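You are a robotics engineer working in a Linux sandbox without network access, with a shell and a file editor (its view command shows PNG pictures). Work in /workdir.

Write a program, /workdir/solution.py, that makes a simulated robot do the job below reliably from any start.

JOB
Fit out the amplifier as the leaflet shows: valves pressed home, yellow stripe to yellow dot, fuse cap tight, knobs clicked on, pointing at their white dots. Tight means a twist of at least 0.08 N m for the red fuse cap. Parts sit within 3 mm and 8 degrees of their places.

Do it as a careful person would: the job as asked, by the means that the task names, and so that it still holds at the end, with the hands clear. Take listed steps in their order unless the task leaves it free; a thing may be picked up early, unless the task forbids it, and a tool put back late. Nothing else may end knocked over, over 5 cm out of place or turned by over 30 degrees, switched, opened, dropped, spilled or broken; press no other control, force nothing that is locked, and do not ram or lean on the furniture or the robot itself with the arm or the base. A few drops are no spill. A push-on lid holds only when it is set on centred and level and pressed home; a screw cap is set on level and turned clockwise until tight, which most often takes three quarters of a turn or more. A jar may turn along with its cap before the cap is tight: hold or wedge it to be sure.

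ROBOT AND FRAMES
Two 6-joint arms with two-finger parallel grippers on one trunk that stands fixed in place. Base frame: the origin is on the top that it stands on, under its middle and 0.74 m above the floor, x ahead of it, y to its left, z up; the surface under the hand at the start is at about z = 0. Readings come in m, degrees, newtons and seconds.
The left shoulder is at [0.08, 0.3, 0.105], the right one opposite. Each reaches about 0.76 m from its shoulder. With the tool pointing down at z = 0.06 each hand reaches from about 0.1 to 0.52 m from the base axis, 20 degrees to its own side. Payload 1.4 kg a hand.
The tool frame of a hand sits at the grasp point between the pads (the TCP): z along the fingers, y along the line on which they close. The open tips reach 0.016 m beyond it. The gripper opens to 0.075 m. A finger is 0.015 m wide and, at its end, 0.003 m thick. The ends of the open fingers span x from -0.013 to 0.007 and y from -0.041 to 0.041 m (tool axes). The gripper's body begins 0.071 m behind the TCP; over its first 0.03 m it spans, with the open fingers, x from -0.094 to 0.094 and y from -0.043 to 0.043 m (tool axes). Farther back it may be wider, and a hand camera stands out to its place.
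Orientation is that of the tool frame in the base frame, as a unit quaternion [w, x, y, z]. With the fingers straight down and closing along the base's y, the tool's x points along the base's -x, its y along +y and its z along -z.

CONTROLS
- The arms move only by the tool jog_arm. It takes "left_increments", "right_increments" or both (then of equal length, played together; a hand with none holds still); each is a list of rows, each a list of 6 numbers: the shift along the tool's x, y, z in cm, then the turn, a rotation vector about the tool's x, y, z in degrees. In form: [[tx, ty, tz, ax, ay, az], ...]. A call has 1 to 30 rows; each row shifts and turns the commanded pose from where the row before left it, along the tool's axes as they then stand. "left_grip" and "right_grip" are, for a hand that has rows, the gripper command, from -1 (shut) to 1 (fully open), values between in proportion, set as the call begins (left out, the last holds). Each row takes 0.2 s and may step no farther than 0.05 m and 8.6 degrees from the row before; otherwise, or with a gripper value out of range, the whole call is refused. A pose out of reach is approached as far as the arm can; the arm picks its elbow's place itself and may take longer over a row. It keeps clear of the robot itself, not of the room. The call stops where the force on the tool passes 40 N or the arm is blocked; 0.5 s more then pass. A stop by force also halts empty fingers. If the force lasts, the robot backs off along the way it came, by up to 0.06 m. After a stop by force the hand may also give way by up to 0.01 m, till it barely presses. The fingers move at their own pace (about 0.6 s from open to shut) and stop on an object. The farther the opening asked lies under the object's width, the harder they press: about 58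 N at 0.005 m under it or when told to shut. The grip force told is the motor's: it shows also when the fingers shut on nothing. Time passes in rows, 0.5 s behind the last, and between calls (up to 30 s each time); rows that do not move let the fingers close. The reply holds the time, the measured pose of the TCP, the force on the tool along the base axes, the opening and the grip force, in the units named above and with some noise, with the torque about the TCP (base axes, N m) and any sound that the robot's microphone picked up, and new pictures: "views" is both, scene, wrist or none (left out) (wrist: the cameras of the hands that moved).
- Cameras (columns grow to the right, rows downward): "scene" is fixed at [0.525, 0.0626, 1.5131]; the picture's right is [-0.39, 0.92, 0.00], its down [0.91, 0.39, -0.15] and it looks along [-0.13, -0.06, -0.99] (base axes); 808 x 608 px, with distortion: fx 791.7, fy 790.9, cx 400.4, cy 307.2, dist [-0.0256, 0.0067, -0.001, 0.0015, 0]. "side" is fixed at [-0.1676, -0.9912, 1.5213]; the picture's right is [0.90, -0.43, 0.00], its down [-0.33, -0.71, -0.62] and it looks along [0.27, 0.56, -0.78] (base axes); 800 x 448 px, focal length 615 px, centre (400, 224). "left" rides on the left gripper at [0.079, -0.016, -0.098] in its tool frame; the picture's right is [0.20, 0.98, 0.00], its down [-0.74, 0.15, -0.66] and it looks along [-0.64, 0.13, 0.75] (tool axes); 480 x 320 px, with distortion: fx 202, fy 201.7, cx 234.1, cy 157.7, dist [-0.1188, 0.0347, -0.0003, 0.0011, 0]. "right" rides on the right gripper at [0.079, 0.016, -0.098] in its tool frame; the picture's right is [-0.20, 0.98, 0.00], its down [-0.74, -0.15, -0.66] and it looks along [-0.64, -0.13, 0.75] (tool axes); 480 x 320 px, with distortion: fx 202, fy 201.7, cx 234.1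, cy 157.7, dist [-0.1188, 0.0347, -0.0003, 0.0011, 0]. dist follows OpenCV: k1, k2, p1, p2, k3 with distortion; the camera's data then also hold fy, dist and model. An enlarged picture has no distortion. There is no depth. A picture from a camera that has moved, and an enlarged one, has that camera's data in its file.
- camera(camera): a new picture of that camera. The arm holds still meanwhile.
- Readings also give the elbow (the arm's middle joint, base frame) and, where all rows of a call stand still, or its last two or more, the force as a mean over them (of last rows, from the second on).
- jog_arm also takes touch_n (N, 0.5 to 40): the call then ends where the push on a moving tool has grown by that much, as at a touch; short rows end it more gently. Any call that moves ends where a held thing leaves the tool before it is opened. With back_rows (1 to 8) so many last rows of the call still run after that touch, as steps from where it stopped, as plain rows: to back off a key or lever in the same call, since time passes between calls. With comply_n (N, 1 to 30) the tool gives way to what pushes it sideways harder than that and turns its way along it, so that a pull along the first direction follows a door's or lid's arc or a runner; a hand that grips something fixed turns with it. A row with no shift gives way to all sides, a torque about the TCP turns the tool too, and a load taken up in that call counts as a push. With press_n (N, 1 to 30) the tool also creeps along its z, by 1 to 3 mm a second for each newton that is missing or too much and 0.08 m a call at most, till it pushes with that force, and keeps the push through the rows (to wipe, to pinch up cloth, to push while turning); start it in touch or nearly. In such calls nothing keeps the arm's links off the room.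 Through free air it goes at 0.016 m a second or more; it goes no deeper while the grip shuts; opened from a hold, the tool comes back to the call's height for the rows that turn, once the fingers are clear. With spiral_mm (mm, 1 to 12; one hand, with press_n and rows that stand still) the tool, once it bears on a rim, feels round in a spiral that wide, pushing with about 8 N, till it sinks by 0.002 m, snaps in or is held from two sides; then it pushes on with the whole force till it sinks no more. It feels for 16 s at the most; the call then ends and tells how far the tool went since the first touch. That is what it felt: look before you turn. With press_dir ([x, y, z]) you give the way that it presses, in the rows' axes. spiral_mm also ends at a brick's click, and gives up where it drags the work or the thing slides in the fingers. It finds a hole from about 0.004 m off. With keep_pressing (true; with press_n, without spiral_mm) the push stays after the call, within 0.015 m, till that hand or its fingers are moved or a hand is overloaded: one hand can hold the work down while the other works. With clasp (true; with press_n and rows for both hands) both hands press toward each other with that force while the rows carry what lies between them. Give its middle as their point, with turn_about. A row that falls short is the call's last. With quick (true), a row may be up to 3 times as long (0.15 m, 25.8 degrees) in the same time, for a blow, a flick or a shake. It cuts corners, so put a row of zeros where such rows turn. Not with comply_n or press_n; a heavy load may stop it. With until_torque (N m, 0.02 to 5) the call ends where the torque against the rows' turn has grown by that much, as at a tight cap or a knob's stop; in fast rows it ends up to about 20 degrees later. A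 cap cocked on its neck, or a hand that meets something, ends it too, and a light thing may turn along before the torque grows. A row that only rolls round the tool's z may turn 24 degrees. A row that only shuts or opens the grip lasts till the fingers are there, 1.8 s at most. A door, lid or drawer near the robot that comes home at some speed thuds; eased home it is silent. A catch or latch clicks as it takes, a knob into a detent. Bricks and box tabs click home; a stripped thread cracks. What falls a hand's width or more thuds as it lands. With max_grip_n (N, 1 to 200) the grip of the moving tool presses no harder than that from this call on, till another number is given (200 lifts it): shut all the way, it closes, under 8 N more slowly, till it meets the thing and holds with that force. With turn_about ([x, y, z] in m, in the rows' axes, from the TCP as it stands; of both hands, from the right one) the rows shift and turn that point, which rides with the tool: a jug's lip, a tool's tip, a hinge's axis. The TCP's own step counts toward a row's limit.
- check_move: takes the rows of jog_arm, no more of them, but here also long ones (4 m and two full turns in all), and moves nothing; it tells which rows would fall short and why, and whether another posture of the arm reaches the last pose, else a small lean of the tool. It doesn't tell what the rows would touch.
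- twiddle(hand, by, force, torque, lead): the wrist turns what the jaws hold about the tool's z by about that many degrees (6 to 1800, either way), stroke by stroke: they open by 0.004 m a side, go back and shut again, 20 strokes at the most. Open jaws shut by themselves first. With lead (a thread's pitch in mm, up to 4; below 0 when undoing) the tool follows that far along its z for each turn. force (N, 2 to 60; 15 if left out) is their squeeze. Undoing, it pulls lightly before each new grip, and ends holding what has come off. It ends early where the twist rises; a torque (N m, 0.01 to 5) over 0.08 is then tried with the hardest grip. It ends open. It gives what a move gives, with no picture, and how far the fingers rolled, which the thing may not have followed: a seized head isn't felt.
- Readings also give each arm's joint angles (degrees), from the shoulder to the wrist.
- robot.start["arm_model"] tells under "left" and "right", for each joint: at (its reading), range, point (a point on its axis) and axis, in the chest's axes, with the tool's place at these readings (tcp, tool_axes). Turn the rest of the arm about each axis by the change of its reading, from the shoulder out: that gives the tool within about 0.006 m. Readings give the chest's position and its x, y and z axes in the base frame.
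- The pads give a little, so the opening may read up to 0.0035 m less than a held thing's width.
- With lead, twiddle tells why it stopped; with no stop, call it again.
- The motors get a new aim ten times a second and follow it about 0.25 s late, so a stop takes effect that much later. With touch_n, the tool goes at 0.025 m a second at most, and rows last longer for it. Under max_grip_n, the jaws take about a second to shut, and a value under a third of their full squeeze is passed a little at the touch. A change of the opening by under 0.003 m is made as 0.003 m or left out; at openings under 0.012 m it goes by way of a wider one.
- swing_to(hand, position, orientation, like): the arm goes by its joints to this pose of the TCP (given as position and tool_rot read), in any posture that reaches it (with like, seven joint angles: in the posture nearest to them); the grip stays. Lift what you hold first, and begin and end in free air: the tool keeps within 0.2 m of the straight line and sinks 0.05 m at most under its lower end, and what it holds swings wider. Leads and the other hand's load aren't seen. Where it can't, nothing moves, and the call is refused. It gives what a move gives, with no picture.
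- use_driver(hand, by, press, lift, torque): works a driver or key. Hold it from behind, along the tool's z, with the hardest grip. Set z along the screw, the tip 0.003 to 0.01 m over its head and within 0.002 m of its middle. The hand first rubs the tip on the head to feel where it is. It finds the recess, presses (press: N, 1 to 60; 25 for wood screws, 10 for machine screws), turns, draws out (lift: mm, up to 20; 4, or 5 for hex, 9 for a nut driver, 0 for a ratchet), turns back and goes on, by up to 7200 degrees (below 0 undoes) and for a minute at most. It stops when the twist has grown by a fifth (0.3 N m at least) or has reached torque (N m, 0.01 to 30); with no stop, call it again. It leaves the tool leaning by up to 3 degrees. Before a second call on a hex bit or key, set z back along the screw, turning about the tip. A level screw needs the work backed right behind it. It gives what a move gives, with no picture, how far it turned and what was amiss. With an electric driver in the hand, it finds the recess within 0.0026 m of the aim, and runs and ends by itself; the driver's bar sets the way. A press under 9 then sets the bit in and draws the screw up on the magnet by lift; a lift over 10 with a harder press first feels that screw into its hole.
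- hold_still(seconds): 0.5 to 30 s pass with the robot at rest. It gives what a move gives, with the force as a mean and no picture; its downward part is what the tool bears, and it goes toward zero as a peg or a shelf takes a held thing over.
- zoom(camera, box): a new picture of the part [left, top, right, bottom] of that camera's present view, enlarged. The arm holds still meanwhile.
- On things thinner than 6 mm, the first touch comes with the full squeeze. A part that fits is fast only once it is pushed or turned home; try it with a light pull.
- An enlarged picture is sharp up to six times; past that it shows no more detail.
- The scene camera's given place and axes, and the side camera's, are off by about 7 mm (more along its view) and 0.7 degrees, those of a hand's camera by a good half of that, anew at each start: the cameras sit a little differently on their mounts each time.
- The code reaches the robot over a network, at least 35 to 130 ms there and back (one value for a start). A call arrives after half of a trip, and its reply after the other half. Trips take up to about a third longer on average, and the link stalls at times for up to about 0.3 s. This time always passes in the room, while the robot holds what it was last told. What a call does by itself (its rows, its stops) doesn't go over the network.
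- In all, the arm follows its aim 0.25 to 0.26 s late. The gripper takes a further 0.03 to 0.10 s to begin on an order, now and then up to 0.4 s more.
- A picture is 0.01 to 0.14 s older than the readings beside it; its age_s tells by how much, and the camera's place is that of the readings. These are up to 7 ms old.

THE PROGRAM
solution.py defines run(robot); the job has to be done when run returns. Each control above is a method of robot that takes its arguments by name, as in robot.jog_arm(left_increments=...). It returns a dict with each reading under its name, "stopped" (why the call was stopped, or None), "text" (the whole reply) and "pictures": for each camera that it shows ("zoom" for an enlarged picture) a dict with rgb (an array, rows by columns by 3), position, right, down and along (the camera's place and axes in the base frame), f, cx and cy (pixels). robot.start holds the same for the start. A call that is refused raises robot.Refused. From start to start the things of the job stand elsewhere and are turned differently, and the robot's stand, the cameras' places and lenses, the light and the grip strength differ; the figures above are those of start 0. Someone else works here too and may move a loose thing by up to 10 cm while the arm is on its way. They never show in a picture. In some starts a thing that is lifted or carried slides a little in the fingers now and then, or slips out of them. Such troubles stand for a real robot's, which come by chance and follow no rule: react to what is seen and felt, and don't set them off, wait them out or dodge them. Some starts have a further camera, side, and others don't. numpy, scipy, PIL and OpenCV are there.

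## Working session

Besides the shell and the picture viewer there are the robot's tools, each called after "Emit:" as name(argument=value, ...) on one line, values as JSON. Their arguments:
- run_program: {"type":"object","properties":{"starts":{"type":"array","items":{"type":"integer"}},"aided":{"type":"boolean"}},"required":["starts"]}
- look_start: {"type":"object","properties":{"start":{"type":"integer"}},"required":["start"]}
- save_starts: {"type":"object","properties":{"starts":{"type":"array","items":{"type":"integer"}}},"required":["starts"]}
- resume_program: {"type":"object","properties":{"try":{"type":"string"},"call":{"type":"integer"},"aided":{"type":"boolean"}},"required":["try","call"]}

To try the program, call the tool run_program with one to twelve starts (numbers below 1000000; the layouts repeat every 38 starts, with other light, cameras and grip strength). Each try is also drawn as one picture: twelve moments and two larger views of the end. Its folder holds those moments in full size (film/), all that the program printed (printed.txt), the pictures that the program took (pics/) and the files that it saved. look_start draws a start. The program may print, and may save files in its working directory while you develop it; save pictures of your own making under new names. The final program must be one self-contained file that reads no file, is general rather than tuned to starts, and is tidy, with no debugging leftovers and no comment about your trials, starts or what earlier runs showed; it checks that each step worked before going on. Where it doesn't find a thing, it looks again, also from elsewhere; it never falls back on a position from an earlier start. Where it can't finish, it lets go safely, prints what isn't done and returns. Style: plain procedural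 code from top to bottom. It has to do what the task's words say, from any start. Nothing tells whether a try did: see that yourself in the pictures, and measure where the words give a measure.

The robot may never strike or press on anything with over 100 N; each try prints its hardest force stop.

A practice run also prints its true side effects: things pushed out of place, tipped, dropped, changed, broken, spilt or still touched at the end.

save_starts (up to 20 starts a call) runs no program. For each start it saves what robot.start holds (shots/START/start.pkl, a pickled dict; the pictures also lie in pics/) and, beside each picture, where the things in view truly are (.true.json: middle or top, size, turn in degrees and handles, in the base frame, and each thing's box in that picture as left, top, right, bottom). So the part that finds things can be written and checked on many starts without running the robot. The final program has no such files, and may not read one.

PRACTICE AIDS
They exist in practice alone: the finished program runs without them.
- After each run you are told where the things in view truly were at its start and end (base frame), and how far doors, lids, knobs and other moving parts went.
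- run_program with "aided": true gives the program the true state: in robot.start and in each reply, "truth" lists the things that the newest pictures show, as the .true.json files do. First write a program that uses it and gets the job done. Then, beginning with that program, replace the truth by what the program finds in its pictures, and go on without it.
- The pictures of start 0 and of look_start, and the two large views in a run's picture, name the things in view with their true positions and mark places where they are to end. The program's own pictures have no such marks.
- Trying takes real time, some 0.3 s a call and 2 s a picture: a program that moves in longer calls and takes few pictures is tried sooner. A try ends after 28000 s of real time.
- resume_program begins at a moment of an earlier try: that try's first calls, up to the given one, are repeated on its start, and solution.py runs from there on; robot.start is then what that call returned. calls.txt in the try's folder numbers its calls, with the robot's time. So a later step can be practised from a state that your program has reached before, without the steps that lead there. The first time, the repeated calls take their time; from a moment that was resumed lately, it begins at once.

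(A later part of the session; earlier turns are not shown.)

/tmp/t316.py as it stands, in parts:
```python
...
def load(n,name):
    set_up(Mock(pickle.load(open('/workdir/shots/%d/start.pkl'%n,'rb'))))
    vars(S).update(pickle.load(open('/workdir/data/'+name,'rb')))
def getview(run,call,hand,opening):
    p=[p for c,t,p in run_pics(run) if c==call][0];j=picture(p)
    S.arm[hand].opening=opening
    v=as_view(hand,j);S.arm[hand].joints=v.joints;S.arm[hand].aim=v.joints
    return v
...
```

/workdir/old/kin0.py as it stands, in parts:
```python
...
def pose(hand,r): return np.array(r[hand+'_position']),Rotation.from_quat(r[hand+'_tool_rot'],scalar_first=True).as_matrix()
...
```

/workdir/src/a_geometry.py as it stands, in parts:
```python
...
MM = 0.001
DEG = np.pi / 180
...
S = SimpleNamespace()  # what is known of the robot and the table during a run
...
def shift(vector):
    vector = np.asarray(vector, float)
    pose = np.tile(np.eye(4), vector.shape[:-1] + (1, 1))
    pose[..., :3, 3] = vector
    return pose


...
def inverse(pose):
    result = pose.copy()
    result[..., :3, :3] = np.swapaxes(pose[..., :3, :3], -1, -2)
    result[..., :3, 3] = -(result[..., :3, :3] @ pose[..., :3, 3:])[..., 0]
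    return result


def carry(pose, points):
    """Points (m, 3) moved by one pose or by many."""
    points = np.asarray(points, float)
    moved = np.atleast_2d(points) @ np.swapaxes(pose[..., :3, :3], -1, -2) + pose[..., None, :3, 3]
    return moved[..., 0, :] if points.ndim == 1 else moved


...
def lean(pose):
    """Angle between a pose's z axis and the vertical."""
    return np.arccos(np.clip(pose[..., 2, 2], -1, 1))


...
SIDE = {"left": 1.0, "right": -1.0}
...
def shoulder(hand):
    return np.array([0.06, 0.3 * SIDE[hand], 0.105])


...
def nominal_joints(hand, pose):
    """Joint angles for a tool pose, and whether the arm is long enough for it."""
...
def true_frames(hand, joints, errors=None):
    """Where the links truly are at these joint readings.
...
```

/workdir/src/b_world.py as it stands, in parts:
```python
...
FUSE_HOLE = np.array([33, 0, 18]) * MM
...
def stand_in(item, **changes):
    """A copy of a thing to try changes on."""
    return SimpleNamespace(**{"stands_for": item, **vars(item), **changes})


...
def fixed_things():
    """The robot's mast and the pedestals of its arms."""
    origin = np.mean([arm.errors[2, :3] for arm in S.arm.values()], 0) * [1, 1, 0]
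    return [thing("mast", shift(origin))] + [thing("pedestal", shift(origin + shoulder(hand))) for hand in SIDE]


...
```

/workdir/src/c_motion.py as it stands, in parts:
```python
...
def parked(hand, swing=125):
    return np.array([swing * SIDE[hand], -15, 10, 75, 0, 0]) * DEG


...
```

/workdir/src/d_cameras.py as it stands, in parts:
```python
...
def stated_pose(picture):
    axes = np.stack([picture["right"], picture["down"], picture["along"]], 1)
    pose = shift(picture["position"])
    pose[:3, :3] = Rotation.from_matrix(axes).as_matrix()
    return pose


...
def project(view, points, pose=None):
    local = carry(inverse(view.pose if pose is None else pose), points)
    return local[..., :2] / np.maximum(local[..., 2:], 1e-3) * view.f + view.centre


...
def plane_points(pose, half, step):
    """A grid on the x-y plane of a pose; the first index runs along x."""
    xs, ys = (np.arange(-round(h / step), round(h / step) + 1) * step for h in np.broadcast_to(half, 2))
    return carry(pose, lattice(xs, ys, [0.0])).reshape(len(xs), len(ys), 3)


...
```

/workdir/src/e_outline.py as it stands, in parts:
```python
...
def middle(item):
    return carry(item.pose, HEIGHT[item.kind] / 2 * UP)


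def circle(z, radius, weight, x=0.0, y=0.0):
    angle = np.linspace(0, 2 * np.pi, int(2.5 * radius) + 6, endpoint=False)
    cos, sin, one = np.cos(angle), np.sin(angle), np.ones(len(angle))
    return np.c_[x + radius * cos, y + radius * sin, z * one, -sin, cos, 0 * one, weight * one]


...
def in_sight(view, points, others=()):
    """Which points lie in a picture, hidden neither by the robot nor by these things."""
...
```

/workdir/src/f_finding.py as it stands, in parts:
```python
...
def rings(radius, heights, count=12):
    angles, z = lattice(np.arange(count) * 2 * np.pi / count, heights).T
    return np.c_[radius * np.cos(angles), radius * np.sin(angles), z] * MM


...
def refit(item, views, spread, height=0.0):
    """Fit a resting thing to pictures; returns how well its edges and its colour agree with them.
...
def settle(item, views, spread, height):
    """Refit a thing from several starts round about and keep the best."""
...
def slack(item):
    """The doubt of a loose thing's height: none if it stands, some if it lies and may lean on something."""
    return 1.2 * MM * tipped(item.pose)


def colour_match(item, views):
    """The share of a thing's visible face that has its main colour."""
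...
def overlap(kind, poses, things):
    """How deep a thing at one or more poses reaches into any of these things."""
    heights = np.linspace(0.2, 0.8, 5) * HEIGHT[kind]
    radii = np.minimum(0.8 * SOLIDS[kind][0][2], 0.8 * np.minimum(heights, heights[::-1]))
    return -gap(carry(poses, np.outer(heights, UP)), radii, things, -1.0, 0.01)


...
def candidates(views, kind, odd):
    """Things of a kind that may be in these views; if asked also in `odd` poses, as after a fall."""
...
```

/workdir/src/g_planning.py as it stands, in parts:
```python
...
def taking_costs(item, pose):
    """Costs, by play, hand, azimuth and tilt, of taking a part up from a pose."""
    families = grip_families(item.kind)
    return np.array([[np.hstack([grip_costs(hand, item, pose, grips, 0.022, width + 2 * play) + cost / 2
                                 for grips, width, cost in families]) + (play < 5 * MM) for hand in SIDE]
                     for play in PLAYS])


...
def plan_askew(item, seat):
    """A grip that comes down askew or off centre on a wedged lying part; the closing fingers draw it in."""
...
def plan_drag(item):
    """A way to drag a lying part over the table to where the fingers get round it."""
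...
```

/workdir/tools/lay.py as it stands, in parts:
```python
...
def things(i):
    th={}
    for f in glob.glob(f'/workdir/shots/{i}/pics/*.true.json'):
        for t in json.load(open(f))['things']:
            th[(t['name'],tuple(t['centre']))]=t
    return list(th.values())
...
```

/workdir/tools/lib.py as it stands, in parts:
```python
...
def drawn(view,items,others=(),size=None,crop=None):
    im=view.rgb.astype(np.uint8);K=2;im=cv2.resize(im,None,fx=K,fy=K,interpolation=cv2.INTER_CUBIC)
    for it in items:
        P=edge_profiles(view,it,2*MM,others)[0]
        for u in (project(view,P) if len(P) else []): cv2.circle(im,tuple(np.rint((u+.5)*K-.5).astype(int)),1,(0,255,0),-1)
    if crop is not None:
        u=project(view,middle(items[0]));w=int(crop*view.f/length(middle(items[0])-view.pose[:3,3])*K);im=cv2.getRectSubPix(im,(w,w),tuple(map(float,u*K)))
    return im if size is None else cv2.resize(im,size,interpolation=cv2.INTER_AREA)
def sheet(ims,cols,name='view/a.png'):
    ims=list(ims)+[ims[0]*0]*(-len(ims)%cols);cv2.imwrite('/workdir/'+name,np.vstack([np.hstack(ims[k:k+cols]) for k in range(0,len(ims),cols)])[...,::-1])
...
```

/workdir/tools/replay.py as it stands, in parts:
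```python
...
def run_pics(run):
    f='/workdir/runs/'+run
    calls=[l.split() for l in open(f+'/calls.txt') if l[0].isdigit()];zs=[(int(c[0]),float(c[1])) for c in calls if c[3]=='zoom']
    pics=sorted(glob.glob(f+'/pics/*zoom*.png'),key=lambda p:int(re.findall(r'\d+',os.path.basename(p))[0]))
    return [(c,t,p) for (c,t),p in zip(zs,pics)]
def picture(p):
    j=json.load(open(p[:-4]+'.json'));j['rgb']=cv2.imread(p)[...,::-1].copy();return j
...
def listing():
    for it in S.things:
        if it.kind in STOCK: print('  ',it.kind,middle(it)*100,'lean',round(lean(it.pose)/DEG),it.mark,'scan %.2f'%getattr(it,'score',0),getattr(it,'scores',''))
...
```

View /workdir/view/a.png

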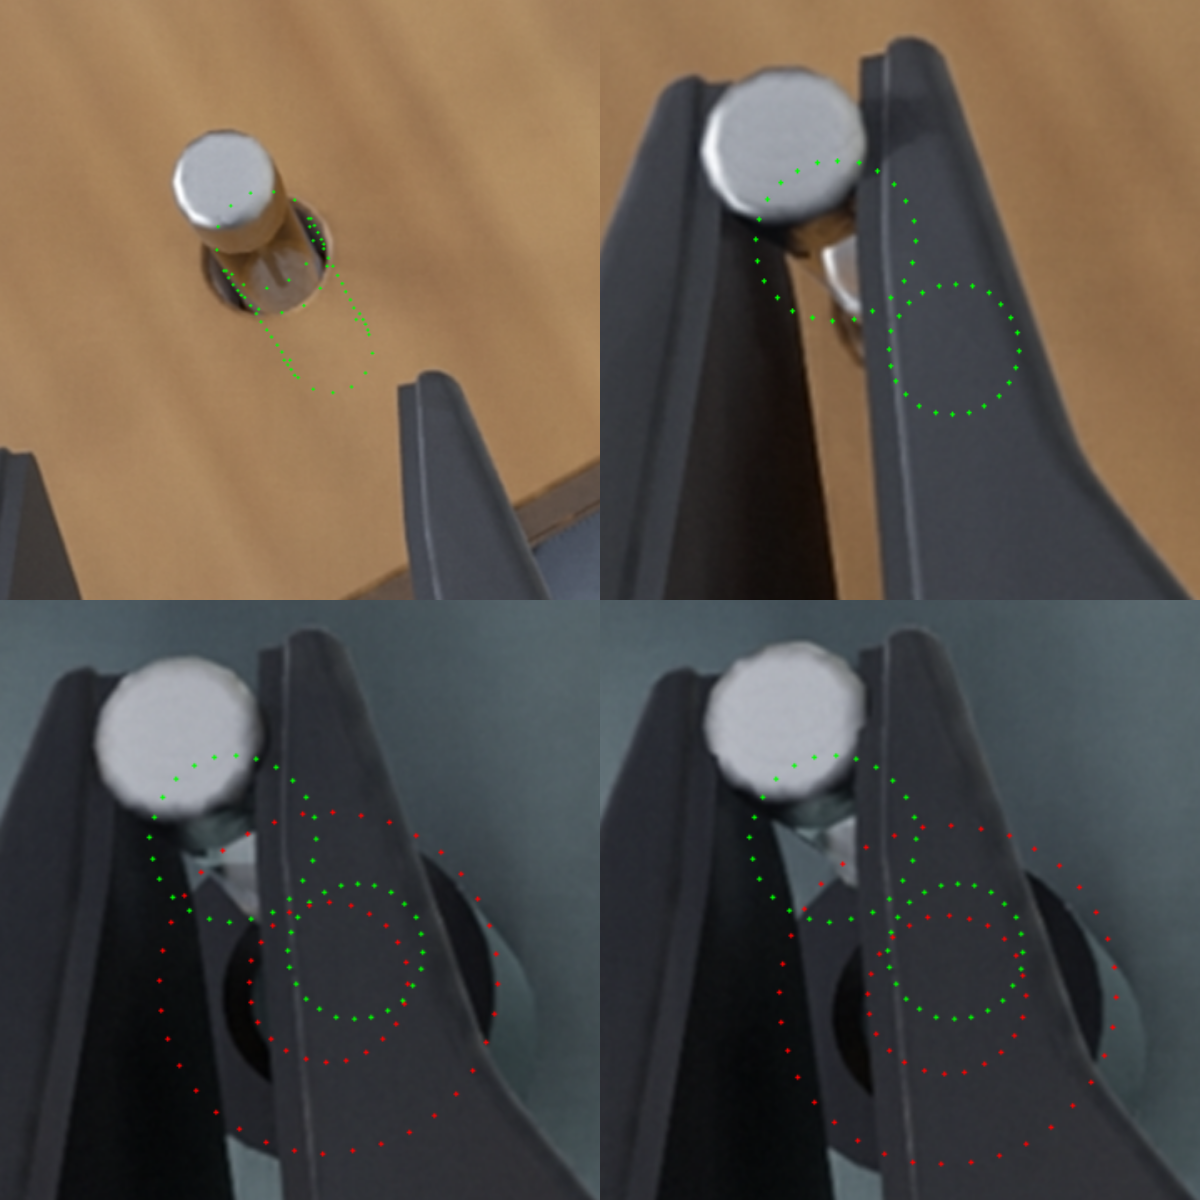

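```bash
cd /workdir; export OMP_NUM_THREADS=1 OPENBLAS_NUM_THREADS=1; sed -n 1,36p src/e_outline.py; sed -n 62,87p src/e_outline.py; sed -n 126,205p src/e_outline.py; cat > /tmp/t316b.py <<'E'
exec(open('/tmp/t316.py').read().split("if __name__=='__main__':\n    load")[0])
load(316,'rp_054_start316.pkl');run='054_start316'
fuse=[i for i in S.things if i.kind=='fuse'][0];hand='right'
v=getview(run,671,hand,.02);p0=fuse.pose.copy()
for r in (0,3,6):
    for st in rings(r,[0],6 if r else 1):
        tr=stand_in(fuse,pose=shift(st)@p0);s=refit(tr,[v],1.5*MM,0);print(r,st*1000,round(s,2),(tr.pose-p0)[:3,3]*1000)
tr=stand_in(fuse);print('settle',settle(tr,[v],1.5*MM,0),(tr.pose-p0)[:3,3]*1000)
blk=[i for i in S.things if i.kind=='small block'][0];b0=blk.pose.copy()
v=getview(run,710,hand,.005);print('block',refit(blk,[v],2*MM),(blk.pose-b0)[:3,3]*1000,(blk.pose@shift(FUSE_HOLE)-p0)[:3,3]*1000,(b0@shift(FUSE_HOLE)-p0)[:3,3]*1000)
E
python3 /tmp/t316b.py 2>&1 | tail -40
```

```text
# ---------------------------------------------------------------- fitting outlines to pictures

# What shows of each round part, in mm.  Sides: height and radius at both ends, and a
# weight; rims: height, radius and a weight.
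VALVE_SIDES, VALVE_RIMS = [(1.5, 15.7, 19, 15.75, 2.0), (-10, 4, -2, 4, 0.3)], [(0.3, 15.65, 1.5)]
SIDES = {
    "tall": VALVE_SIDES + [(25, 14.2, 80, 14.3, 0.5)],
    "short": VALVE_SIDES + [(25, 13.4, 48, 13.5, 0.5)],
    "fat": VALVE_SIDES + [(26, 15.4, 53, 21.7, 0.5), (63, 21.6, 80, 15.6, 0.4), (83, 15.5, 92, 15.5, 0.3)],
    "can": [(2, 19.45, 74, 19.45, 0.7)],
    "knob": [(1, 12.1, 16.5, 12.1, 1.0)],
    "cap": [(4, 13, 22, 13, 1.0)],
    "fuse": [(1, 3.05, 6, 3.05, 1.0), (8, 2.9, 24, 2.9, 0.5), (26, 3.05, 31, 3.05, 2.0)],
}
RIMS = {
    "tall": VALVE_RIMS + [(20.1, 15.8, 0.4), (32.3, 12.3, 0.5), (75, 12.3, 0.4)],
    "short": VALVE_RIMS + [(19.4, 15.9, 0.5), (26.3, 11.8, 0.4), (45.1, 11.5, 0.4)],
    "fat": VALVE_RIMS + [(20.3, 15.7, 0.6), (35.3, 13.4, 0.4), (84, 13, 0.4)],
    "can": [(0, 19.4, 0.7), (79, 17.3, 1.0), (79, 6.7, 3.0)],
    "knob": [(0.3, 12.1, 1.0), (17.4, 11.9, 1.0)],
    "cap": [(0, 12.4, 1.0), (25.6, 12.1, 1.0)],
    "fuse": [(0.4, 2.95, 1.0), (25.5, 3.0, 1.0), (31.6, 2.95, 1.0)],
}
DOMES = {"tall": (82.5, 13.7, 6.3, 0.8), "short": (50, 13.1, 7, 0.8), "fat": (93, 14, 8, 0.8)}
HEIGHT = {"tall": 91 * MM, "short": 58 * MM, "fat": 102 * MM, "can": 79 * MM, "knob": 18 * MM, "cap": 26 * MM,
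          "fuse": 32 * MM, "large block": BLOCK_TOP, "small block": BLOCK_TOP}
VALVES = ("tall", "short", "fat")
OPAQUE = {kind: [rod(15.3, 0.6, 19.5), rod(13.8, 1, 21.5), rod(6, 26, z), rod(radius - 1.5, z, z + 4)]
          for kind, (z, radius, _, _) in DOMES.items()}
OPAQUE.update(can=[rod(18.5, 0.5, 75), rod(16.5, 70, 78.5)], knob=[rod(11.4, 0.5, 17.3)], cap=[rod(11.9, 0.5, 25.3)],
              fuse=[rod(2.6, 0.5, 31.4)])
OPAQUE.update({kind: [(centre, half - 0.5 * MM, 0) for centre, half, _ in SOLIDS[kind]] for kind in HOLES})


    return np.c_[points + z * UP, tangents, rows[:, 6]][points[:, 2] > -1]


def round_edges(kind, eye):
    away, azimuth = np.hypot(*eye[:2]), np.arctan2(eye[1], eye[0])
    rows = [circle(*rim) for rim in RIMS[kind]] + ([dome_edge(eye, *DOMES[kind])] if kind in DOMES else [])
    for z0, r0, z1, r1, weight in SIDES[kind]:
        slope = (r1 - r0) / (z1 - z0)
        grazing = (r0 - slope * (z0 - eye[2])) / max(away, 1e-6)
        if abs(grazing) < 0.9:
            z = np.linspace(z0, z1, int((z1 - z0) / 2.5) + 2)
            for angle in azimuth + np.array([-1, 1]) * np.arccos(grazing):
                out = np.array([np.cos(angle), np.sin(angle), 0])
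                points = np.outer(r0 + slope * (z - z0), out) + np.outer(z, UP)
                rows.append(np.c_[points, np.tile(unit(slope * out + UP), (len(z), 1)), np.full(len(z), weight)])
        elif abs(slope) > 0.1:
            rows.append(circle(*((z0, r0) if r0 > r1 else (z1, r1)), weight))
    return rows


def outline(kind, eye):
    """Points on the edges that an eye (in the thing's frame) sees, their tangents and weights."""
    rows = np.vstack(block_edges(kind) if kind in HOLES else round_edges(kind, eye / MM))
    return rows[:, :3] * MM, rows[:, 3:6], rows[:, 6]


def edge_profiles(view, item, reach, others):
    """How strong an edge the picture has across each visible point of an item's outline.

    Returns the points, the directions across, weights, strengths from 0 to 1 at 49
    offsets within the reach, and the weights of the points that other things hide.
    """
    eye = view.pose[:3, 3]
    points, tangents, weights = outline(item.kind, carry(inverse(item.pose), eye))
    points, tangents = carry(item.pose, points), tangents @ item.pose[:3, :3].T
    across = np.cross(tangents, unit(points - eye))
    weights, across = weights * length(across), unit(across)
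    front, seen = facing(view, points, item), in_sight(view, points, others)
    covered = weights[front & ~seen]
    points, tangents, across, weights = (column[front & seen] for column in (points, tangents, across, weights))
    if not len(points):
        return points, across, weights, np.zeros((0, 49)), covered
    step, pixel = reach / 24, length(points - eye).mean() / view.f
    fine = int(np.ceil(step / pixel))
    blur = max(1.0 * pixel, 0.7 * step, 0.2 * MM)
    offsets = np.arange(-28 * fine, 28 * fine + 1) * step / fine
    grid = (points[:, None, None] + tangents[:, None, None] * np.linspace(-0.9, 0.9, 5)[:, None, None] * MM
            + across[:, None, None] * offsets[:, None])
    colours = np.log(sample(view, grid).mean(1) + 25)
    slope = length(ndimage.gaussian_filter1d(colours, blur * fine / step, axis=1, order=1)) * blur * fine / step
    strength = np.nan_to_num(slope[:, 4 * fine:-4 * fine:fine])
    return points, across, weights, strength / (strength + 0.06), covered


def fit_outline(item, views, frame, doubt, others):
    """Move an item till its outline lies on the pictures' edges.

    `doubt` tells how far it may shift along and turn about the axes of `frame`.
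    Returns the new pose and how well edges back the outline there, from 0 to 1.
    """
    doubt, state = np.array(doubt, float), np.zeros(6)
    trial = thing(item.kind, item.pose)
    spread = max(doubt[:3].max(), doubt[3:].max() * HEIGHT[item.kind] / 2)
    for reach, stepper in ((max(3 * spread, 4 * MM), best_step), (3.5 * MM, best_step), (2 * MM, fine_step),
                           (2 * MM, fine_step), (2 * MM, None)):
        points, across, weights, strength, covered = map(
            np.concatenate, zip(*(edge_profiles(view, trial, reach, others) for view in views)))
        if weights.sum() < 6:
            return item.pose, 0.0
        if stepper:
            centre = carry(frame, doubt[:3] * state[:3])
            effect = np.c_[across @ frame[:3, :3], np.cross(points - centre, across) @ frame[:3, :3]] * doubt
            state = state + stepper(effect / (reach / 24), weights, strength, state)
            trial.pose = frame @ from_vector(doubt * state) @ inverse(frame) @ item.pose
    crests = (strength[:, 1:-1] > strength[:, :-2]) & (strength[:, 1:-1] >= strength[:, 2:])
    hits = (strength[:, 1:-1] * crests * np.exp(-0.5 * (np.arange(-23, 24) / 7) ** 2)).max(1)
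    return trial.pose, hits @ weights / max(weights.sum(), 0.7 * (weights.sum() + covered.sum()))


def best_step(effect, weights, strength, state):
    """Random search, ever narrower, for the change of state that gathers most edge strength."""
    best = np.zeros(6)
    rows = np.arange(len(effect))
    shape = np.linalg.cholesky(np.linalg.inv(np.eye(6) + (effect.T * weights) @ effect / weights.sum() / 14 ** 2))
    for width in (1.0, 0.6, 0.35, 0.2, 0.1):
        smooth = ndimage.gaussian_filter1d(strength, 2.5 * width, axis=1)
        smooth[:, [0, -1]] = strength.mean(1, keepdims=True)
        steps = best + np.vstack([np.zeros(6), S.random.normal(0, width, (800, 6)) @ shape.T])
        gathered = smooth[rows, np.clip(np.rint(steps @ effect.T).astype(int) + 24, 0, 48)] @ weights
        best = steps[(gathered - 0.25 * ((state + steps) ** 2).sum(1)).argmax()]
    return best


def fine_step(effect, weights, strength, state):
    """Robust least-squares change of state toward the nearest strong edges."""
    rows = np.arange(len(effect))
    place = np.clip((strength * np.exp(-0.5 * ((np.arange(49) - 24) / 16) ** 2)).argmax(1), 1, 47)
    for _ in range(3):
        a, b, c = (strength[rows, place + k] for k in (-1, 0, 1))
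        place = np.clip(place + (c > b) * 1 - (a > b), 1, 47)
    offsets = place - 24 + np.clip((a - c) / np.minimum(2 * (a - 2 * b + c), -1e-6), -1, 1)
    change = np.zeros(6)
    for scale in (10, 6, 3.6, 3.6):
        trust = weights * (b / 6) ** 2 / (1 + ((offsets - effect @ change) / scale) ** 2)
        change = np.linalg.solve((effect.T * trust) @ effect + np.eye(6), (effect.T * trust) @ offsets - state)
    return change
0 [0. 0. 0.] 0.57 [-0.27 -0.88 -0.  ]
3 [3. 0. 0.] 0.59 [ 0.63 -1.35 -0.  ]
3 [1.5 2.6 0. ] 0.73 [-1.17  3.53  0.  ]
3 [-1.5  2.6  0. ] 0.73 [-1.25  3.55  0.  ]
3 [-3.  0.  0.] 0.56 [-0.37 -0.76 -0.  ]
3 [-1.5 -2.6  0. ] 0.57 [-0.06 -1.67  0.  ]
3 [ 1.5 -2.6  0. ] 0.58 [ 0.72 -1.83  0.  ]
6 [6. 0. 0.] 0.31 [ 6.37 -0.07 -0.  ]
6 [3.  5.2 0. ] 0.3 [ 4.33  4.99 -0.  ]
6 [-3.   5.2  0. ] 0.73 [-1.28  3.66 -0.  ]
6 [-6.  0.  0.] 0.31 [-6.29  0.46  0.  ]
6 [-3.  -5.2  0. ] 0.26 [-2.6  -3.83  0.  ]
6 [ 3.  -5.2  0. ] 0.18 [ 3.99 -6.43 -0.  ]
settle 0.7293739323236085 [-1.25  3.58 -0.  ]
block 0.6132046296301543 [-1.15  0.29 -0.  ] [-0.87  3.55 14.  ] [ 0.19  3.24 14.  ]
```

```bash
cd /workdir; export OMP_NUM_THREADS=1 OPENBLAS_NUM_THREADS=1; cat > /tmp/t314.py <<'E'
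exec(open('/tmp/t316.py').read().split("if __name__=='__main__':\n    load")[0])
load(314,'rp_054_start314.pkl');run='054_start314';listing()
print([ (t.kind,t.pose[:3,3]) for t in fixed_things()],shoulder('left'))
S.things=[t for t in S.things if t.kind in ('chassis','leaflet','large block','small block')];S.ghosts=[]
for h in SIDE: S.arm[h].joints=S.arm[h].aim=parked(h)
def sv(c):
    j=picture([p for cc,t,p in run_pics(run) if cc==c][0]);return j
for c in (779,781,794,797,805,823,825,827,883,897,898,914,935):
    j=sv(c);print(c,[ (h,bool(nominal_joints(h,stated_pose(j)@inverse(S.arm[h].mount))[1])) for h in SIDE],j['position'])
ims=[]
vs=[getview(run,c,'left',.03) for c in (823,825,827)]
for v in vs:
    print('joints',v.joints/DEG)
    c=candidates([v],'short',True);r=[(settle(it,[v],2*MM,slack(it)),it) for it in c[:12]];r.sort(key=lambda e:-e[0])
    print([(round(s,2),middle(it)*100,round(lean(it.pose)/DEG)) for s,it in r[:3]])
    if v is vs[0]: best=r[0][1]
for n in (1,2,3):
    it=stand_in(best);print(n,refit(it,vs[:n],2*MM,slack(it)),colour_match(it,vs[:n]),middle(it)*100,it.pose[:3,2],'overlap',overlap('short',it.pose,fixed_things())*1000)
for v in vs:
    it=stand_in(best);print('single',refit(it,[v],.3*MM,0));ims.append(drawn(v,[best],size=(500,500),crop=.12))
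sheet(ims,3)
print('taking',taking_costs(best,best.pose).min((0,2,3)))
S.things.append(best);t0=time.time()
a=plan_askew(best,np.eye(4));d=plan_drag(best);print('askew',a and (a.cost,a.hand),'drag',d and (d.cost,d.hand,d.move),time.time()-t0)
pickle.dump(best,open('/tmp/best314.pkl','wb'))
E
python3 /tmp/t314.py 2>&1 | tail -60
```

```text
   large block [35.08 36.74  0.9 ] lean 0 unseen scan 0.78 
   small block [ 46.84 -18.81   0.9 ] lean 0 unseen scan 0.58 
   short [ 47.17 -16.14   4.7 ] lean 0 unseen scan 0.71 
   can [ 26.28 -19.58   3.95] lean 0 unseen scan 0.61 
   can [ 31.93 -28.32   3.95] lean 0 unseen scan 0.60 
   knob [ 28.03 -12.29   0.9 ] lean 0 unseen scan 0.73 
   knob [14.49 -5.33  0.9 ] lean 0 unseen scan 0.71 
   knob [ 12.1  -13.86   0.9 ] lean 0 unseen scan 0.69 
   fat [56.1  22.45  2.31] lean 98 unseen scan 0.68 
   tall [63.6  34.25  1.49] lean 93 rough scan 0.66 [np.float64(0.5893219668392922)]
   tall [39.97 21.72  1.4 ] lean 87 unseen scan 0.66 
   cap [ 35.91 -18.84   1.3 ] lean 0 unseen scan 0.66 
   fuse [ 45.85 -22.09   2.  ] lean 0 unseen scan 0.65 
   tall [37.02 50.83  1.64] lean 91 exact scan 0.62 [np.float64(0.5912022495062693)]
   tall [14.75 27.05  5.21] lean 23 unseen scan 0.46 
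[('mast', array([ 0.03, -0.01, -0.  ])), ('pedestal', array([0.09, 0.29, 0.1 ])), ('pedestal', array([ 0.09, -0.31,  0.1 ]))] [0.06 0.3  0.1 ]
779 [('left', True), ('right', True)] [0.1, 0.1196, 0.3417]
781 [('left', True), ('right', True)] [0.2588, 0.1423, 0.3677]
794 [('left', True), ('right', True)] [0.1308, 0.1737, 0.3881]
797 [('left', True), ('right', True)] [0.211, 0.1864, 0.36]
805 [('left', True), ('right', False)] [0.2379, 0.288, 0.1467]
823 [('left', True), ('right', True)] [0.2015, 0.1496, 0.383]
825 [('left', True), ('right', True)] [0.046, 0.1901, 0.2937]
827 [('left', True), ('right', True)] [0.045, 0.1899, 0.2933]
883 [('left', True), ('right', False)] [0.1086, 0.135, 0.3016]
897 [('left', True), ('right', True)] [0.1868, 0.0874, 0.3686]
898 [('left', True), ('right', True)] [0.1868, 0.0874, 0.3686]
914 [('left', True), ('right', True)] [0.1341, 0.1085, 0.3648]
935 [('left', True), ('right', True)] [0.1271, -0.0248, 0.2989]
joints [-49.99  30.06 -34.51 134.67   7.22   8.9 ]
[]
Traceback (most recent call last):
  File "/tmp/t314.py", line 16, in <module>
    if v is vs[0]: best=r[0][1]
                        ~^^^
IndexError: list index out of range
```

View /workdir/view/a.png

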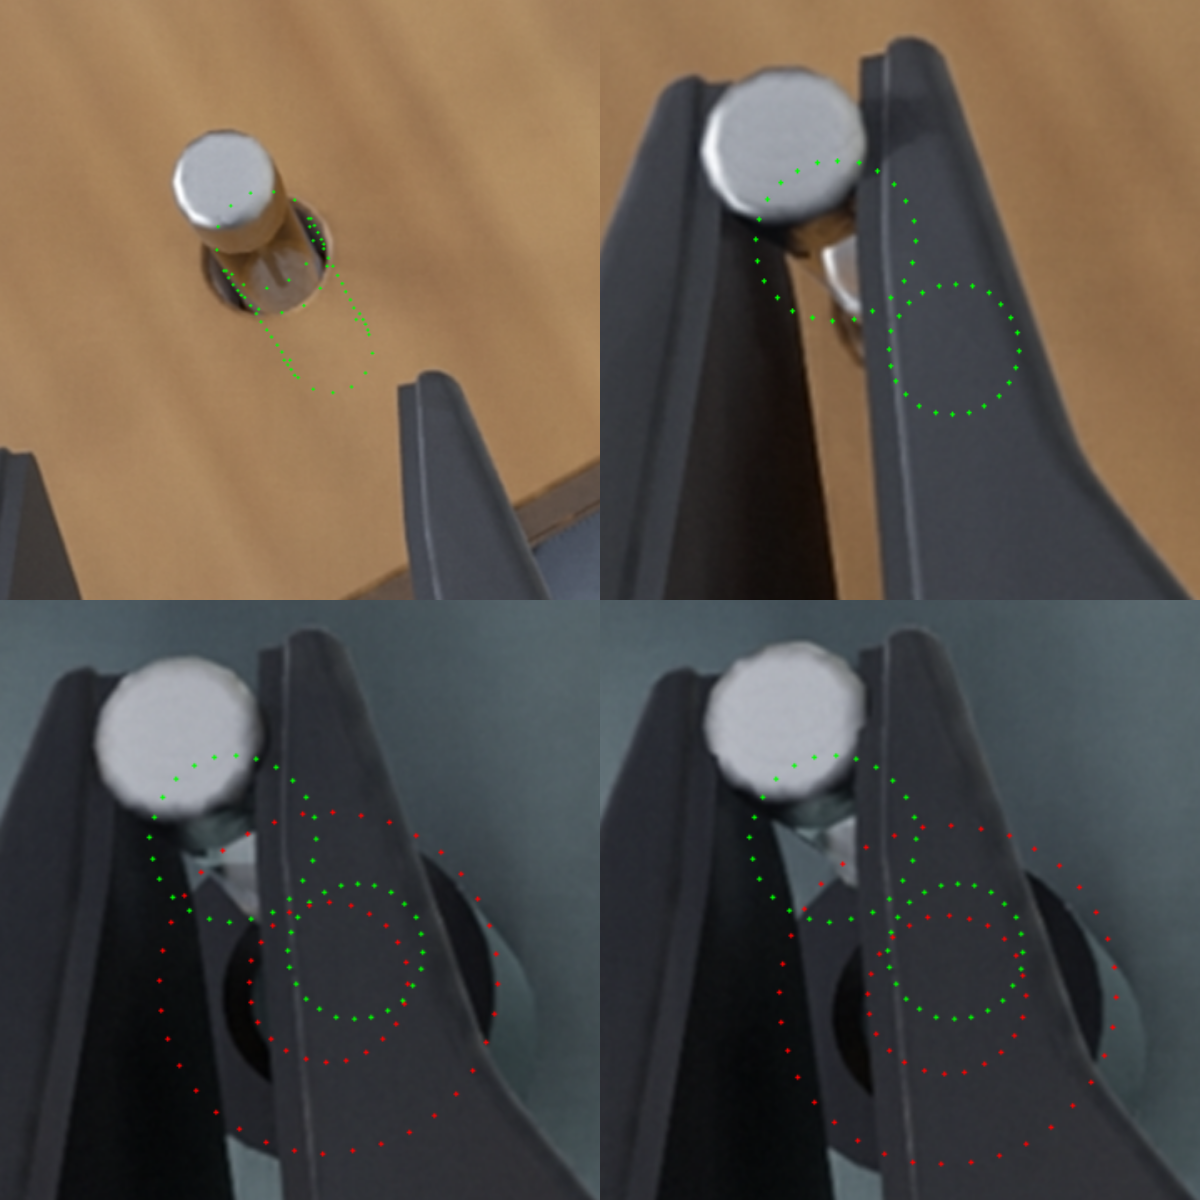

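```bash
cd /workdir; export OMP_NUM_THREADS=1 OPENBLAS_NUM_THREADS=1; cat > /tmp/t314.py <<'E'
exec(open('/tmp/t316.py').read().split("if __name__=='__main__':\n    load")[0])
load(314,'rp_054_start314.pkl');run='054_start314'
S.things=[t for t in S.things if t.kind in ('chassis','leaflet','large block','small block')];S.ghosts=[]
for h in SIDE: S.arm[h].joints=S.arm[h].aim=parked(h)
ims=[]
print([np.round(true_frames(h,parked(h))[0][:3,3],4) for h in SIDE],[t.pose[:3,3].round(4).tolist() for t in fixed_things()])
for c in (763,805,797,823,825,897,914,935):
    v=getview(run,c,'left',.03)
    im=v.rgb.copy();P=plane_points(shift([.13,.29,.016]),.15,.002).reshape(-1,3)
    hid=~in_sight(v,P);hid2=~in_sight(v,P,fixed_things())&~hid
    for pts,col in ((P[hid],(255,0,255)),(P[hid2],(0,128,255)),(carry(fixed_things()[1].pose,rings(36,[-101,-80,-60],60)),(0,255,0)),(carry(shift(true_frames('left',v.joints)[0][:3,3]*[1,1,0]),rings(33,[4],60)),(255,255,0))):
        for u in project(v,pts):
            if np.abs(u).max()<5000: cv2.circle(im,tuple(np.rint(u).astype(int)),1,col,-1)
    ims.append(cv2.resize(im,(480,320)));print(c,v.joints/DEG,v.rgb.shape)
sheet(ims,3)
E
python3 /tmp/t314.py 2>&1 | tail -60
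```

```text
[array([0.1 , 0.29, 0.1 ]), array([ 0.09, -0.31,  0.1 ])] [[0.0325, -0.0108, -0.0], [0.0925, 0.2892, 0.105], [0.0925, -0.3108, 0.105]]
763 [-8.49 -6.6  41.45 81.56 -8.   61.87] (320, 480, 3)
805 [ 34.84  -6.94  40.67  82.22   7.42 -73.79] (320, 480, 3)
797 [-48.    21.65 -18.71 124.54   7.03  20.64] (320, 480, 3)
823 [-49.99  30.06 -34.51 134.67   7.22   8.9 ] (320, 480, 3)
825 [-65.27  -4.06  12.37 109.55  14.87 -32.59] (320, 480, 3)
897 [-52.14  46.96 -60.64 151.11  23.73 -23.69] (320, 480, 3)
914 [-48.64  22.67 -18.52 136.95   8.51 -34.42] (320, 480, 3)
935 [-58.38  44.57 -44.55 137.34  -2.4  -56.42] (320, 480, 3)
```

View /workdir/view/a.png

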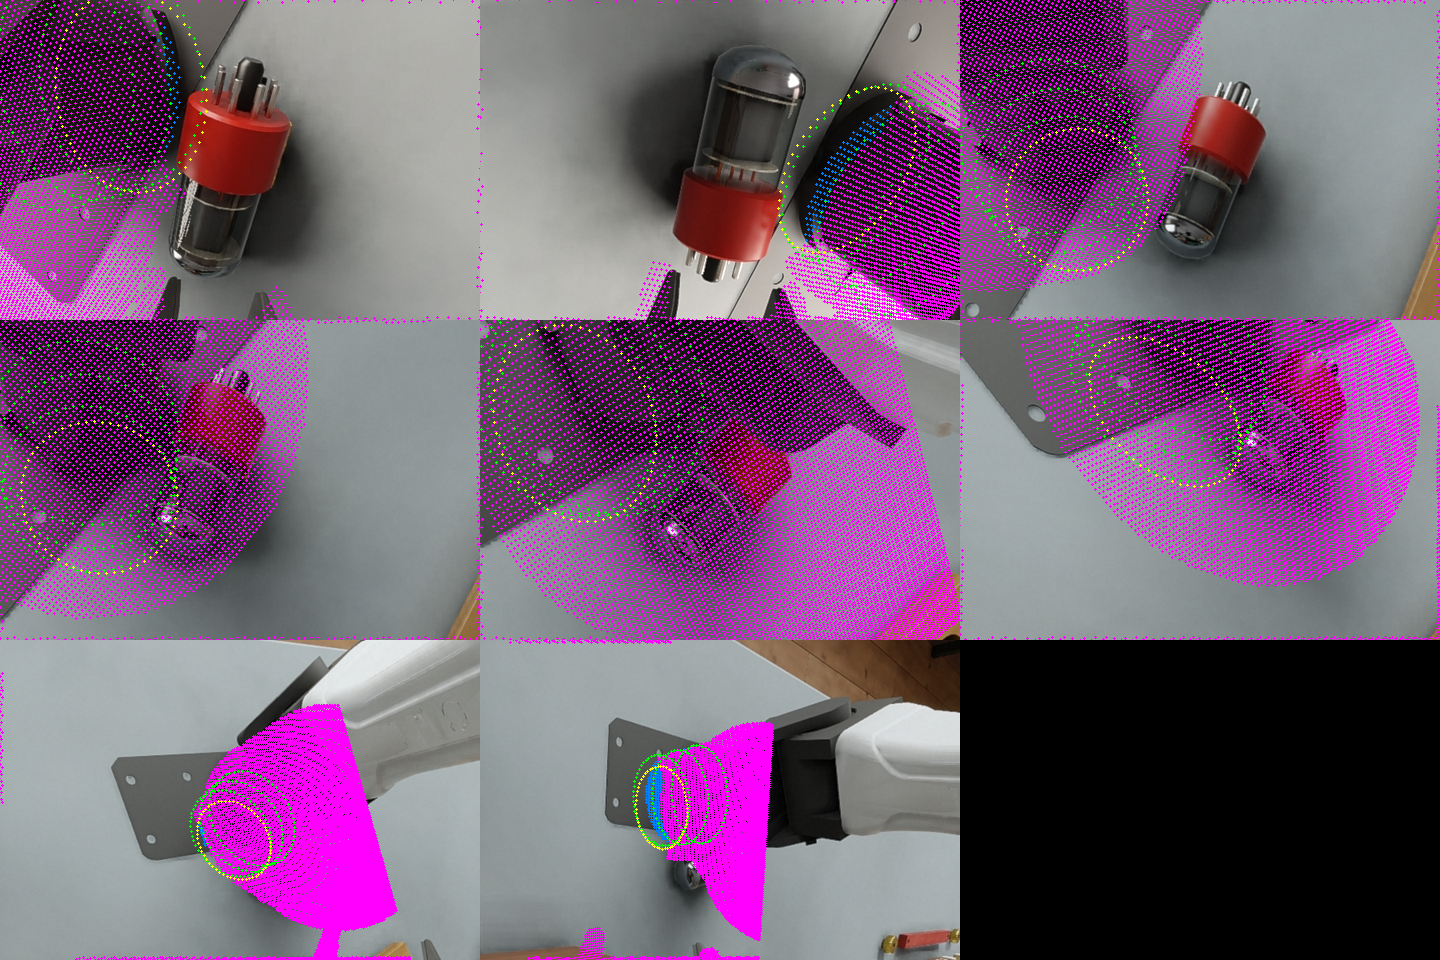

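```bash
cd /workdir; export OMP_NUM_THREADS=1 OPENBLAS_NUM_THREADS=1; sed -n 95,195p src/a_geometry.py; sed -n 165,278p src/d_cameras.py; cat tools/lay.py | head -30; ls runs/*/ck_cal.pkl | wc -l; ls data/rp_*cal.pkl
```

```text
    """Angle between a pose's z axis and the vertical."""
    return np.arccos(np.clip(pose[..., 2, 2], -1, 1))


def in_batches(function, rows, size=1000):
    """A function of many rows, worked out a batch at a time to save memory."""
    return np.concatenate([function(rows[first:first + size]) for first in range(0, max(len(rows), 1), size)])


def lattice(*axes):
    """All combinations of the given coordinates, one per row."""
    return np.stack(np.meshgrid(*axes, indexing="ij"), -1).reshape(-1, len(axes))


# ---------------------------------------------------------------- arm kinematics

SIDE = {"left": 1.0, "right": -1.0}
OTHER = {"left": "right", "right": "left"}
UPPER_ARM, FOREARM, WRIST = 0.264, np.array([0.245, 0.0, 0.06]), 0.074
FLANGE = turn(1, np.pi / 2) @ shift([0.044, 0.0, 0.1663])
FINGERTIP = 17.5 * MM * UP  # in the tool frame
STIFFNESS = np.array([80.0, 80.0, 80.0, 10.0, 10.0, 10.0])  # N m / rad
LINK_MASS = np.array([1.47, 0.98, 0.87, 0.7])
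JOINT_AXIS = (2, 1, 1, 1, 2, 0)
LOW = np.array([-148, -88, -88, -88, -88, -118]) * DEG
HIGH = np.array([148, 118, 85, 88, 88, 118]) * DEG


def shoulder(hand):
    return np.array([0.06, 0.3 * SIDE[hand], 0.105])


def link_frames(hand, joints):
    """Nominal frames of the six joints, then of the tool."""
    steps = (shoulder(hand), [0.02, 0, 0], [0, 0, UPPER_ARM], FOREARM, [WRIST, 0, 0], [0, 0, 0])
    frames = [np.eye(4)]
    for k, step in enumerate(steps):
        frames.append(frames[-1] @ shift(step) @ turn(JOINT_AXIS[k], joints[..., k]))
    return frames[1:] + [frames[-1] @ FLANGE]


def nominal_joints(hand, pose):
    """Joint angles for a tool pose, and whether the arm is long enough for it."""
    wrist = pose @ inverse(FLANGE)
    reach = wrist[..., :3, 3] - shoulder(hand)
    swing = np.arctan2(reach[..., 1], reach[..., 0])
    axes = turn(2, -swing) @ wrist
    pitch = np.arctan2(-axes[..., 2, 0], axes[..., 0, 0])
    out = np.hypot(reach[..., 0], reach[..., 1]) - 0.02 - WRIST * np.cos(pitch)
    up = reach[..., 2] + WRIST * np.sin(pitch)
    span, fore = np.hypot(out, up), length(FOREARM)
    at_shoulder = (UPPER_ARM ** 2 + span ** 2 - fore ** 2) / (2 * UPPER_ARM * span)
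    at_elbow = (span ** 2 - UPPER_ARM ** 2 - fore ** 2) / (2 * UPPER_ARM * fore)
    second = np.arctan2(out, up) - np.arccos(np.clip(at_shoulder, -1, 1))
    third = np.arccos(np.clip(at_elbow, -1, 1)) - np.arctan2(FOREARM[0], FOREARM[2])
    joints = np.stack([swing, second, third, wrap(pitch - second - third),
                       np.arcsin(np.clip(axes[..., 1, 0], -1, 1)),
                       np.arctan2(-axes[..., 1, 2], axes[..., 1, 1])], -1)
    return joints, np.abs(at_elbow) < 1


def joint_torques(frames, point, force):
    """Torque about each joint of a force that acts at a point."""
    return np.stack([(np.cross(point - frame[..., :3, 3], force) * frame[..., :3, axis]).sum(-1)
                     for frame, axis in zip(frames, JOINT_AXIS)], -1)


def gravity_torques(hand, joints):
    frames = link_frames(hand, joints)
    origin = [frame[..., :3, 3] for frame in frames]
    centres = ((origin[1] + origin[2]) / 2, (origin[2] + origin[3]) / 2, origin[4],
               carry(frames[6], [-0.044, 0, -0.1]))
    return sum(joint_torques(frames, centre, -9.8 * mass * UP) * (np.arange(6) <= last)
               for centre, mass, last in zip(centres, LINK_MASS, (1, 2, 3, 5)))


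def true_frames(hand, joints, errors=None):
    """Where the links truly are at these joint readings.

    `errors` has four rows: joint zeros, joint sag per N m, the pose error of
    the arm's base, and that of the camera's mount.
    """
    zero, sag, base, _ = S.arm[hand].errors if errors is None else errors
    base = shift(shoulder(hand)) @ from_vector(base) @ shift(-shoulder(hand))
    return [base @ frame for frame in link_frames(hand, joints + zero + sag * gravity_torques(hand, joints))]


def tool_at(hand, joints):
    return true_frames(hand, joints)[6]


def joints_for(hand, pose):
    """Joint readings at which the tool truly has a pose, and their room to the joint limits."""
    zero, sag, base, _ = S.arm[hand].errors
    base = shift(shoulder(hand)) @ from_vector(base) @ shift(-shoulder(hand))
    joints, reached = nominal_joints(hand, inverse(base) @ pose)
    joints = joints - zero - sag * gravity_torques(hand, joints - zero)
    bend = np.maximum(joints[..., 2] + np.arctan2(FOREARM[0], FOREARM[2]), 0)
    spare_reach = (UPPER_ARM + length(FOREARM)) * (1 - np.cos(bend / 2)) - 2.5 * MM
    room = np.minimum(np.minimum(joints - LOW, HIGH - joints).min(-1), spare_reach / (2.2 * MM) * DEG)
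    return joints, np.where(reached, room, -1.0)
    noise = 0.15 + 0.06 * MM * view.f / length(marks - view.pose[:3, 3]).mean()

    def misfit(change):
        return np.r_[(project(view, marks, view.pose @ from_vector(change)) - pixels).ravel() / noise,
                     change / np.repeat(doubt, 3)]

    fit = least_squares(misfit, np.zeros(6), loss="soft_l1", x_scale=0.01)
    agreeing = (length(fit.fun[:-6].reshape(-1, 2)) < 4).sum()
    return view.pose @ from_vector(fit.x), np.linalg.inv(fit.jac.T @ fit.jac), agreeing


def locate_camera(view, chassis, doubt):
    """Pose of a view as the chassis tells it, with its covariance; None if too little shows."""
    _, found = socket_pattern(view, chassis, 0.07, np.arange(-8, 9) * DEG, (0.9, 0.95, 1.0, 1.05, 1.1))
    trial = SimpleNamespace(**vars(view))
    for reach in (4 * MM, 2.5 * MM, 1.5 * MM, None):
        if len(found) < 4:
            return None
        trial.pose, covariance, agreeing = resect(view, chassis, found, doubt)
        found = measure_marks(trial, chassis, reach) if reach else found
    return (trial.pose, covariance) if agreeing >= 10 else None


def chassis_from(view, guess, reach):
    """The level chassis pose that a view shows, taking the view's own pose as right."""
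    chassis, _ = socket_pattern(view, guess, reach, np.arange(0, 360, 2) * DEG)
    for _ in range(2):
        located = locate_camera(view, chassis, (0.01, 0.7 * DEG))
        if located is None:
            return None
        seen = view.pose @ inverse(located[0]) @ chassis
        ray = seen[:3, 3] - view.pose[:3, 3]
        chassis = shift(seen[:3, 3] - ray * seen[2, 3] / ray[2]) @ turn(2, heading(seen))
    return chassis


def find_leaflet(view):
    """Pose of the leaflet's sloping face: the whitest patch of its size."""
    white = cv2.GaussianBlur(np.log(view.rgb.min(2) + np.float32(10)), (0, 0), 1.5)
    edge = np.linspace(-1, 1, 15)
    rim = np.vstack([lattice(edge, (-1, 1), [0]), lattice((-1, 1), edge, [0])])
    inside, outside = (rim * [0.21 + d, 0.1485 + d, 0] + [0, 0.1485, 0] for d in (-0.008, 0.012))
    x, y, angle = lattice(np.arange(0.4, 0.8, 0.008), np.arange(-0.6, 0.4, 0.008), np.arange(-8, 9, 4) * DEG).T
    poses = shift(np.c_[x, y, 0 * x]) @ turn(2, angle - np.pi / 2) @ turn(0, 60 * DEG)
    bright = np.percentile(white, 80)

    def merit(some):
        inner, outer = (sample(view, carry(some, points), white) for points in (inside, outside))
        return np.nan_to_num(np.clip(inner - outer, -0.2, 0.2) * (inner > bright)).sum(1)

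    return poses[in_batches(merit, poses).argmax()]


# ---------------------------------------------------------------- calibration

POSTURES = 14  # of each arm, in which it looks at the chassis
USUAL_ERRORS = np.array([np.zeros(6), [0, 0.04, 0.07, 0.3, 0.75, 0.5], [0, 0, 0, 0, -1.1, 0], np.zeros(6)]) * DEG
ERROR_SPREAD = np.array([np.full(6, 3 * DEG), np.array([0.01, 0.04, 0.05, 0.2, 0.5, 0.5]) * DEG,
                         np.repeat([0.02, 1 * DEG], 3), np.repeat([0.005, 0.4 * DEG], 3)])


def fit_arm(hand):
    """Fit the arm's errors to all camera poses located so far; returns each pose's misfit."""
    arm = S.arm[hand]
    joints, seen, covariance = (np.array(column) for column in zip(*arm.sightings))
    play = np.diag(np.repeat([0.4 * MM, 0.08 * DEG], 3) ** 2)
    weight = np.linalg.inv(np.linalg.cholesky(covariance + play))

    def misfit(scaled):
        errors = USUAL_ERRORS + scaled.reshape(4, 6) * ERROR_SPREAD
        return np.r_[(weight @ to_vector(inverse(seen) @ hand_camera(hand, joints, errors))[..., None]).ravel(), scaled]

    fit = least_squares(misfit, ((arm.errors - USUAL_ERRORS) / ERROR_SPREAD).ravel(), loss="soft_l1", f_scale=2.0)
    arm.errors = USUAL_ERRORS + fit.x.reshape(4, 6) * ERROR_SPREAD
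    return length(fit.fun[:-24].reshape(-1, 6))


def viewpoints(hand, target, distances, flattest, count, ahead=8 * DEG):
    """Random joint readings at which the hand's camera has a point at least some angle `ahead` of its axis."""
    least, most = (0, -np.pi, -np.pi, distances[0], ahead), (flattest, np.pi, np.pi, distances[1], ahead / 2 + 18 * DEG)
    slant, azimuth, roll, distance, ahead = S.random.uniform(least, most, (count, 5)).T
    cameras = (shift(target) @ turn(2, azimuth) @ turn(1, np.pi - slant) @ turn(2, roll)
               @ shift(np.multiply.outer(-distance, UP)) @ turn(0, -ahead))
    joints, room = joints_for(hand, cameras @ inverse(S.arm[hand].mount))
    return joints[(room > 6 * DEG) & (np.abs(joints[:, 4]) < 70 * DEG)]


def calibrate(hand):
    """Look at the chassis from many postures and fit the arm's errors."""
    arm = S.arm[hand]
    set_jaws(hand, 0.0, 5)
    marks, balls = carry(S.chassis.pose, MARKS), load_balls(hand)
    for allowed in (3, 4, 5):
        choices = viewpoints(hand, marks.mean(0), (0.2, 0.33), 50 * DEG, 12000)
        choices = choices[(clearance(hand, choices, balls, obstacles(hand)) > 0.045)
                          & (lowest(hand, choices, balls) > HEADROOM + 0.02)
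                          & in_frame(hand, hand_camera(hand, choices), marks, 20).all(1)]
        if not len(choices):
            continue
        chosen = [choices[lowest(hand, choices, balls).argmax()]]
        while len(chosen) < POSTURES:
            chosen.append(choices[length((choices[:, None] - chosen) * [2, 2, 2, 1, 1, 0.7]).min(1).argmax()])
        joints = chosen[0]
        while chosen:
            joints = chosen.pop(length(np.array(chosen) - joints).argmin())
            travel(hand, joints)
            view = look(hand, around(marks, 0.015 if len(arm.sightings) > 2 else 0.05))
            located = locate_camera(view, S.chassis.pose, (0.03, 5 * DEG))
            if located:
                arm.sightings.append((view.joints, *located))
                misfits = fit_arm(hand)
        if len(arm.sightings) > 0.7 * POSTURES and np.median(misfits) < allowed:
            return
    raise Setback(f"the {hand} arm could not be calibrated")
import json,glob,pickle,sys
import numpy as np, cv2
def things(i):
    th={}
    for f in glob.glob(f'/workdir/shots/{i}/pics/*.true.json'):
        for t in json.load(open(f))['things']:
            th[(t['name'],tuple(t['centre']))]=t
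    return list(th.values())
if __name__=='__main__':
  tiles=[]
  for i in range(38):
    S=330
    im=np.full((300,480,3),255,np.uint8)
    P=lambda x,y:(int(240-y*S),int(260-x*S))
    for sy in(.3,-.3):
        cv2.circle(im,P(.06,sy),10,(0,0,0),-1);cv2.circle(im,P(.06,sy),int(.5*S),(200,200,200),1)
    cv2.circle(im,P(0,0),8,(0,0,0),1)
    n=0
    for t in things(i):
        c=t['centre'];a=np.radians(t['yaw']);s=t['size'];nm=t['name']
        u=np.array([np.cos(a),np.sin(a)]);v=np.array([-u[1],u[0]])
        if 'chassis' in nm or 'block' in nm:
            pts=[np.array(c[:2])+u*s[0]/2*p+v*s[1]/2*q for p,q in((1,1),(1,-1),(-1,-1),(-1,1))]
            cv2.polylines(im,[np.array([P(*p) for p in pts])],True,(0,120,0) if 'chas' in nm else (0,120,200),1)
            if 'chas' in nm:
                cv2.line(im,P(*pts[0]),P(*pts[3]),(0,0,0),5)
        else:
            n+=1
            col={'tall':(0,0,0),'fat ':(0,100,180),'shor':(0,0,255),'scre':(150,150,150),'crea':(0,200,200),'red ':(255,0,255),'cart':(255,0,0)}.get(nm[:4],(0,255,0))
            if t['tilt']>30:
14
data/rp_052_start273_cal.pkl
data/rp_052_start279_cal.pkl
data/rp_054_start314_cal.pkl
data/rp_054_start316_cal.pkl
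data/rp_054_start317_cal.pkl
data/rp_054_start319_cal.pkl
```

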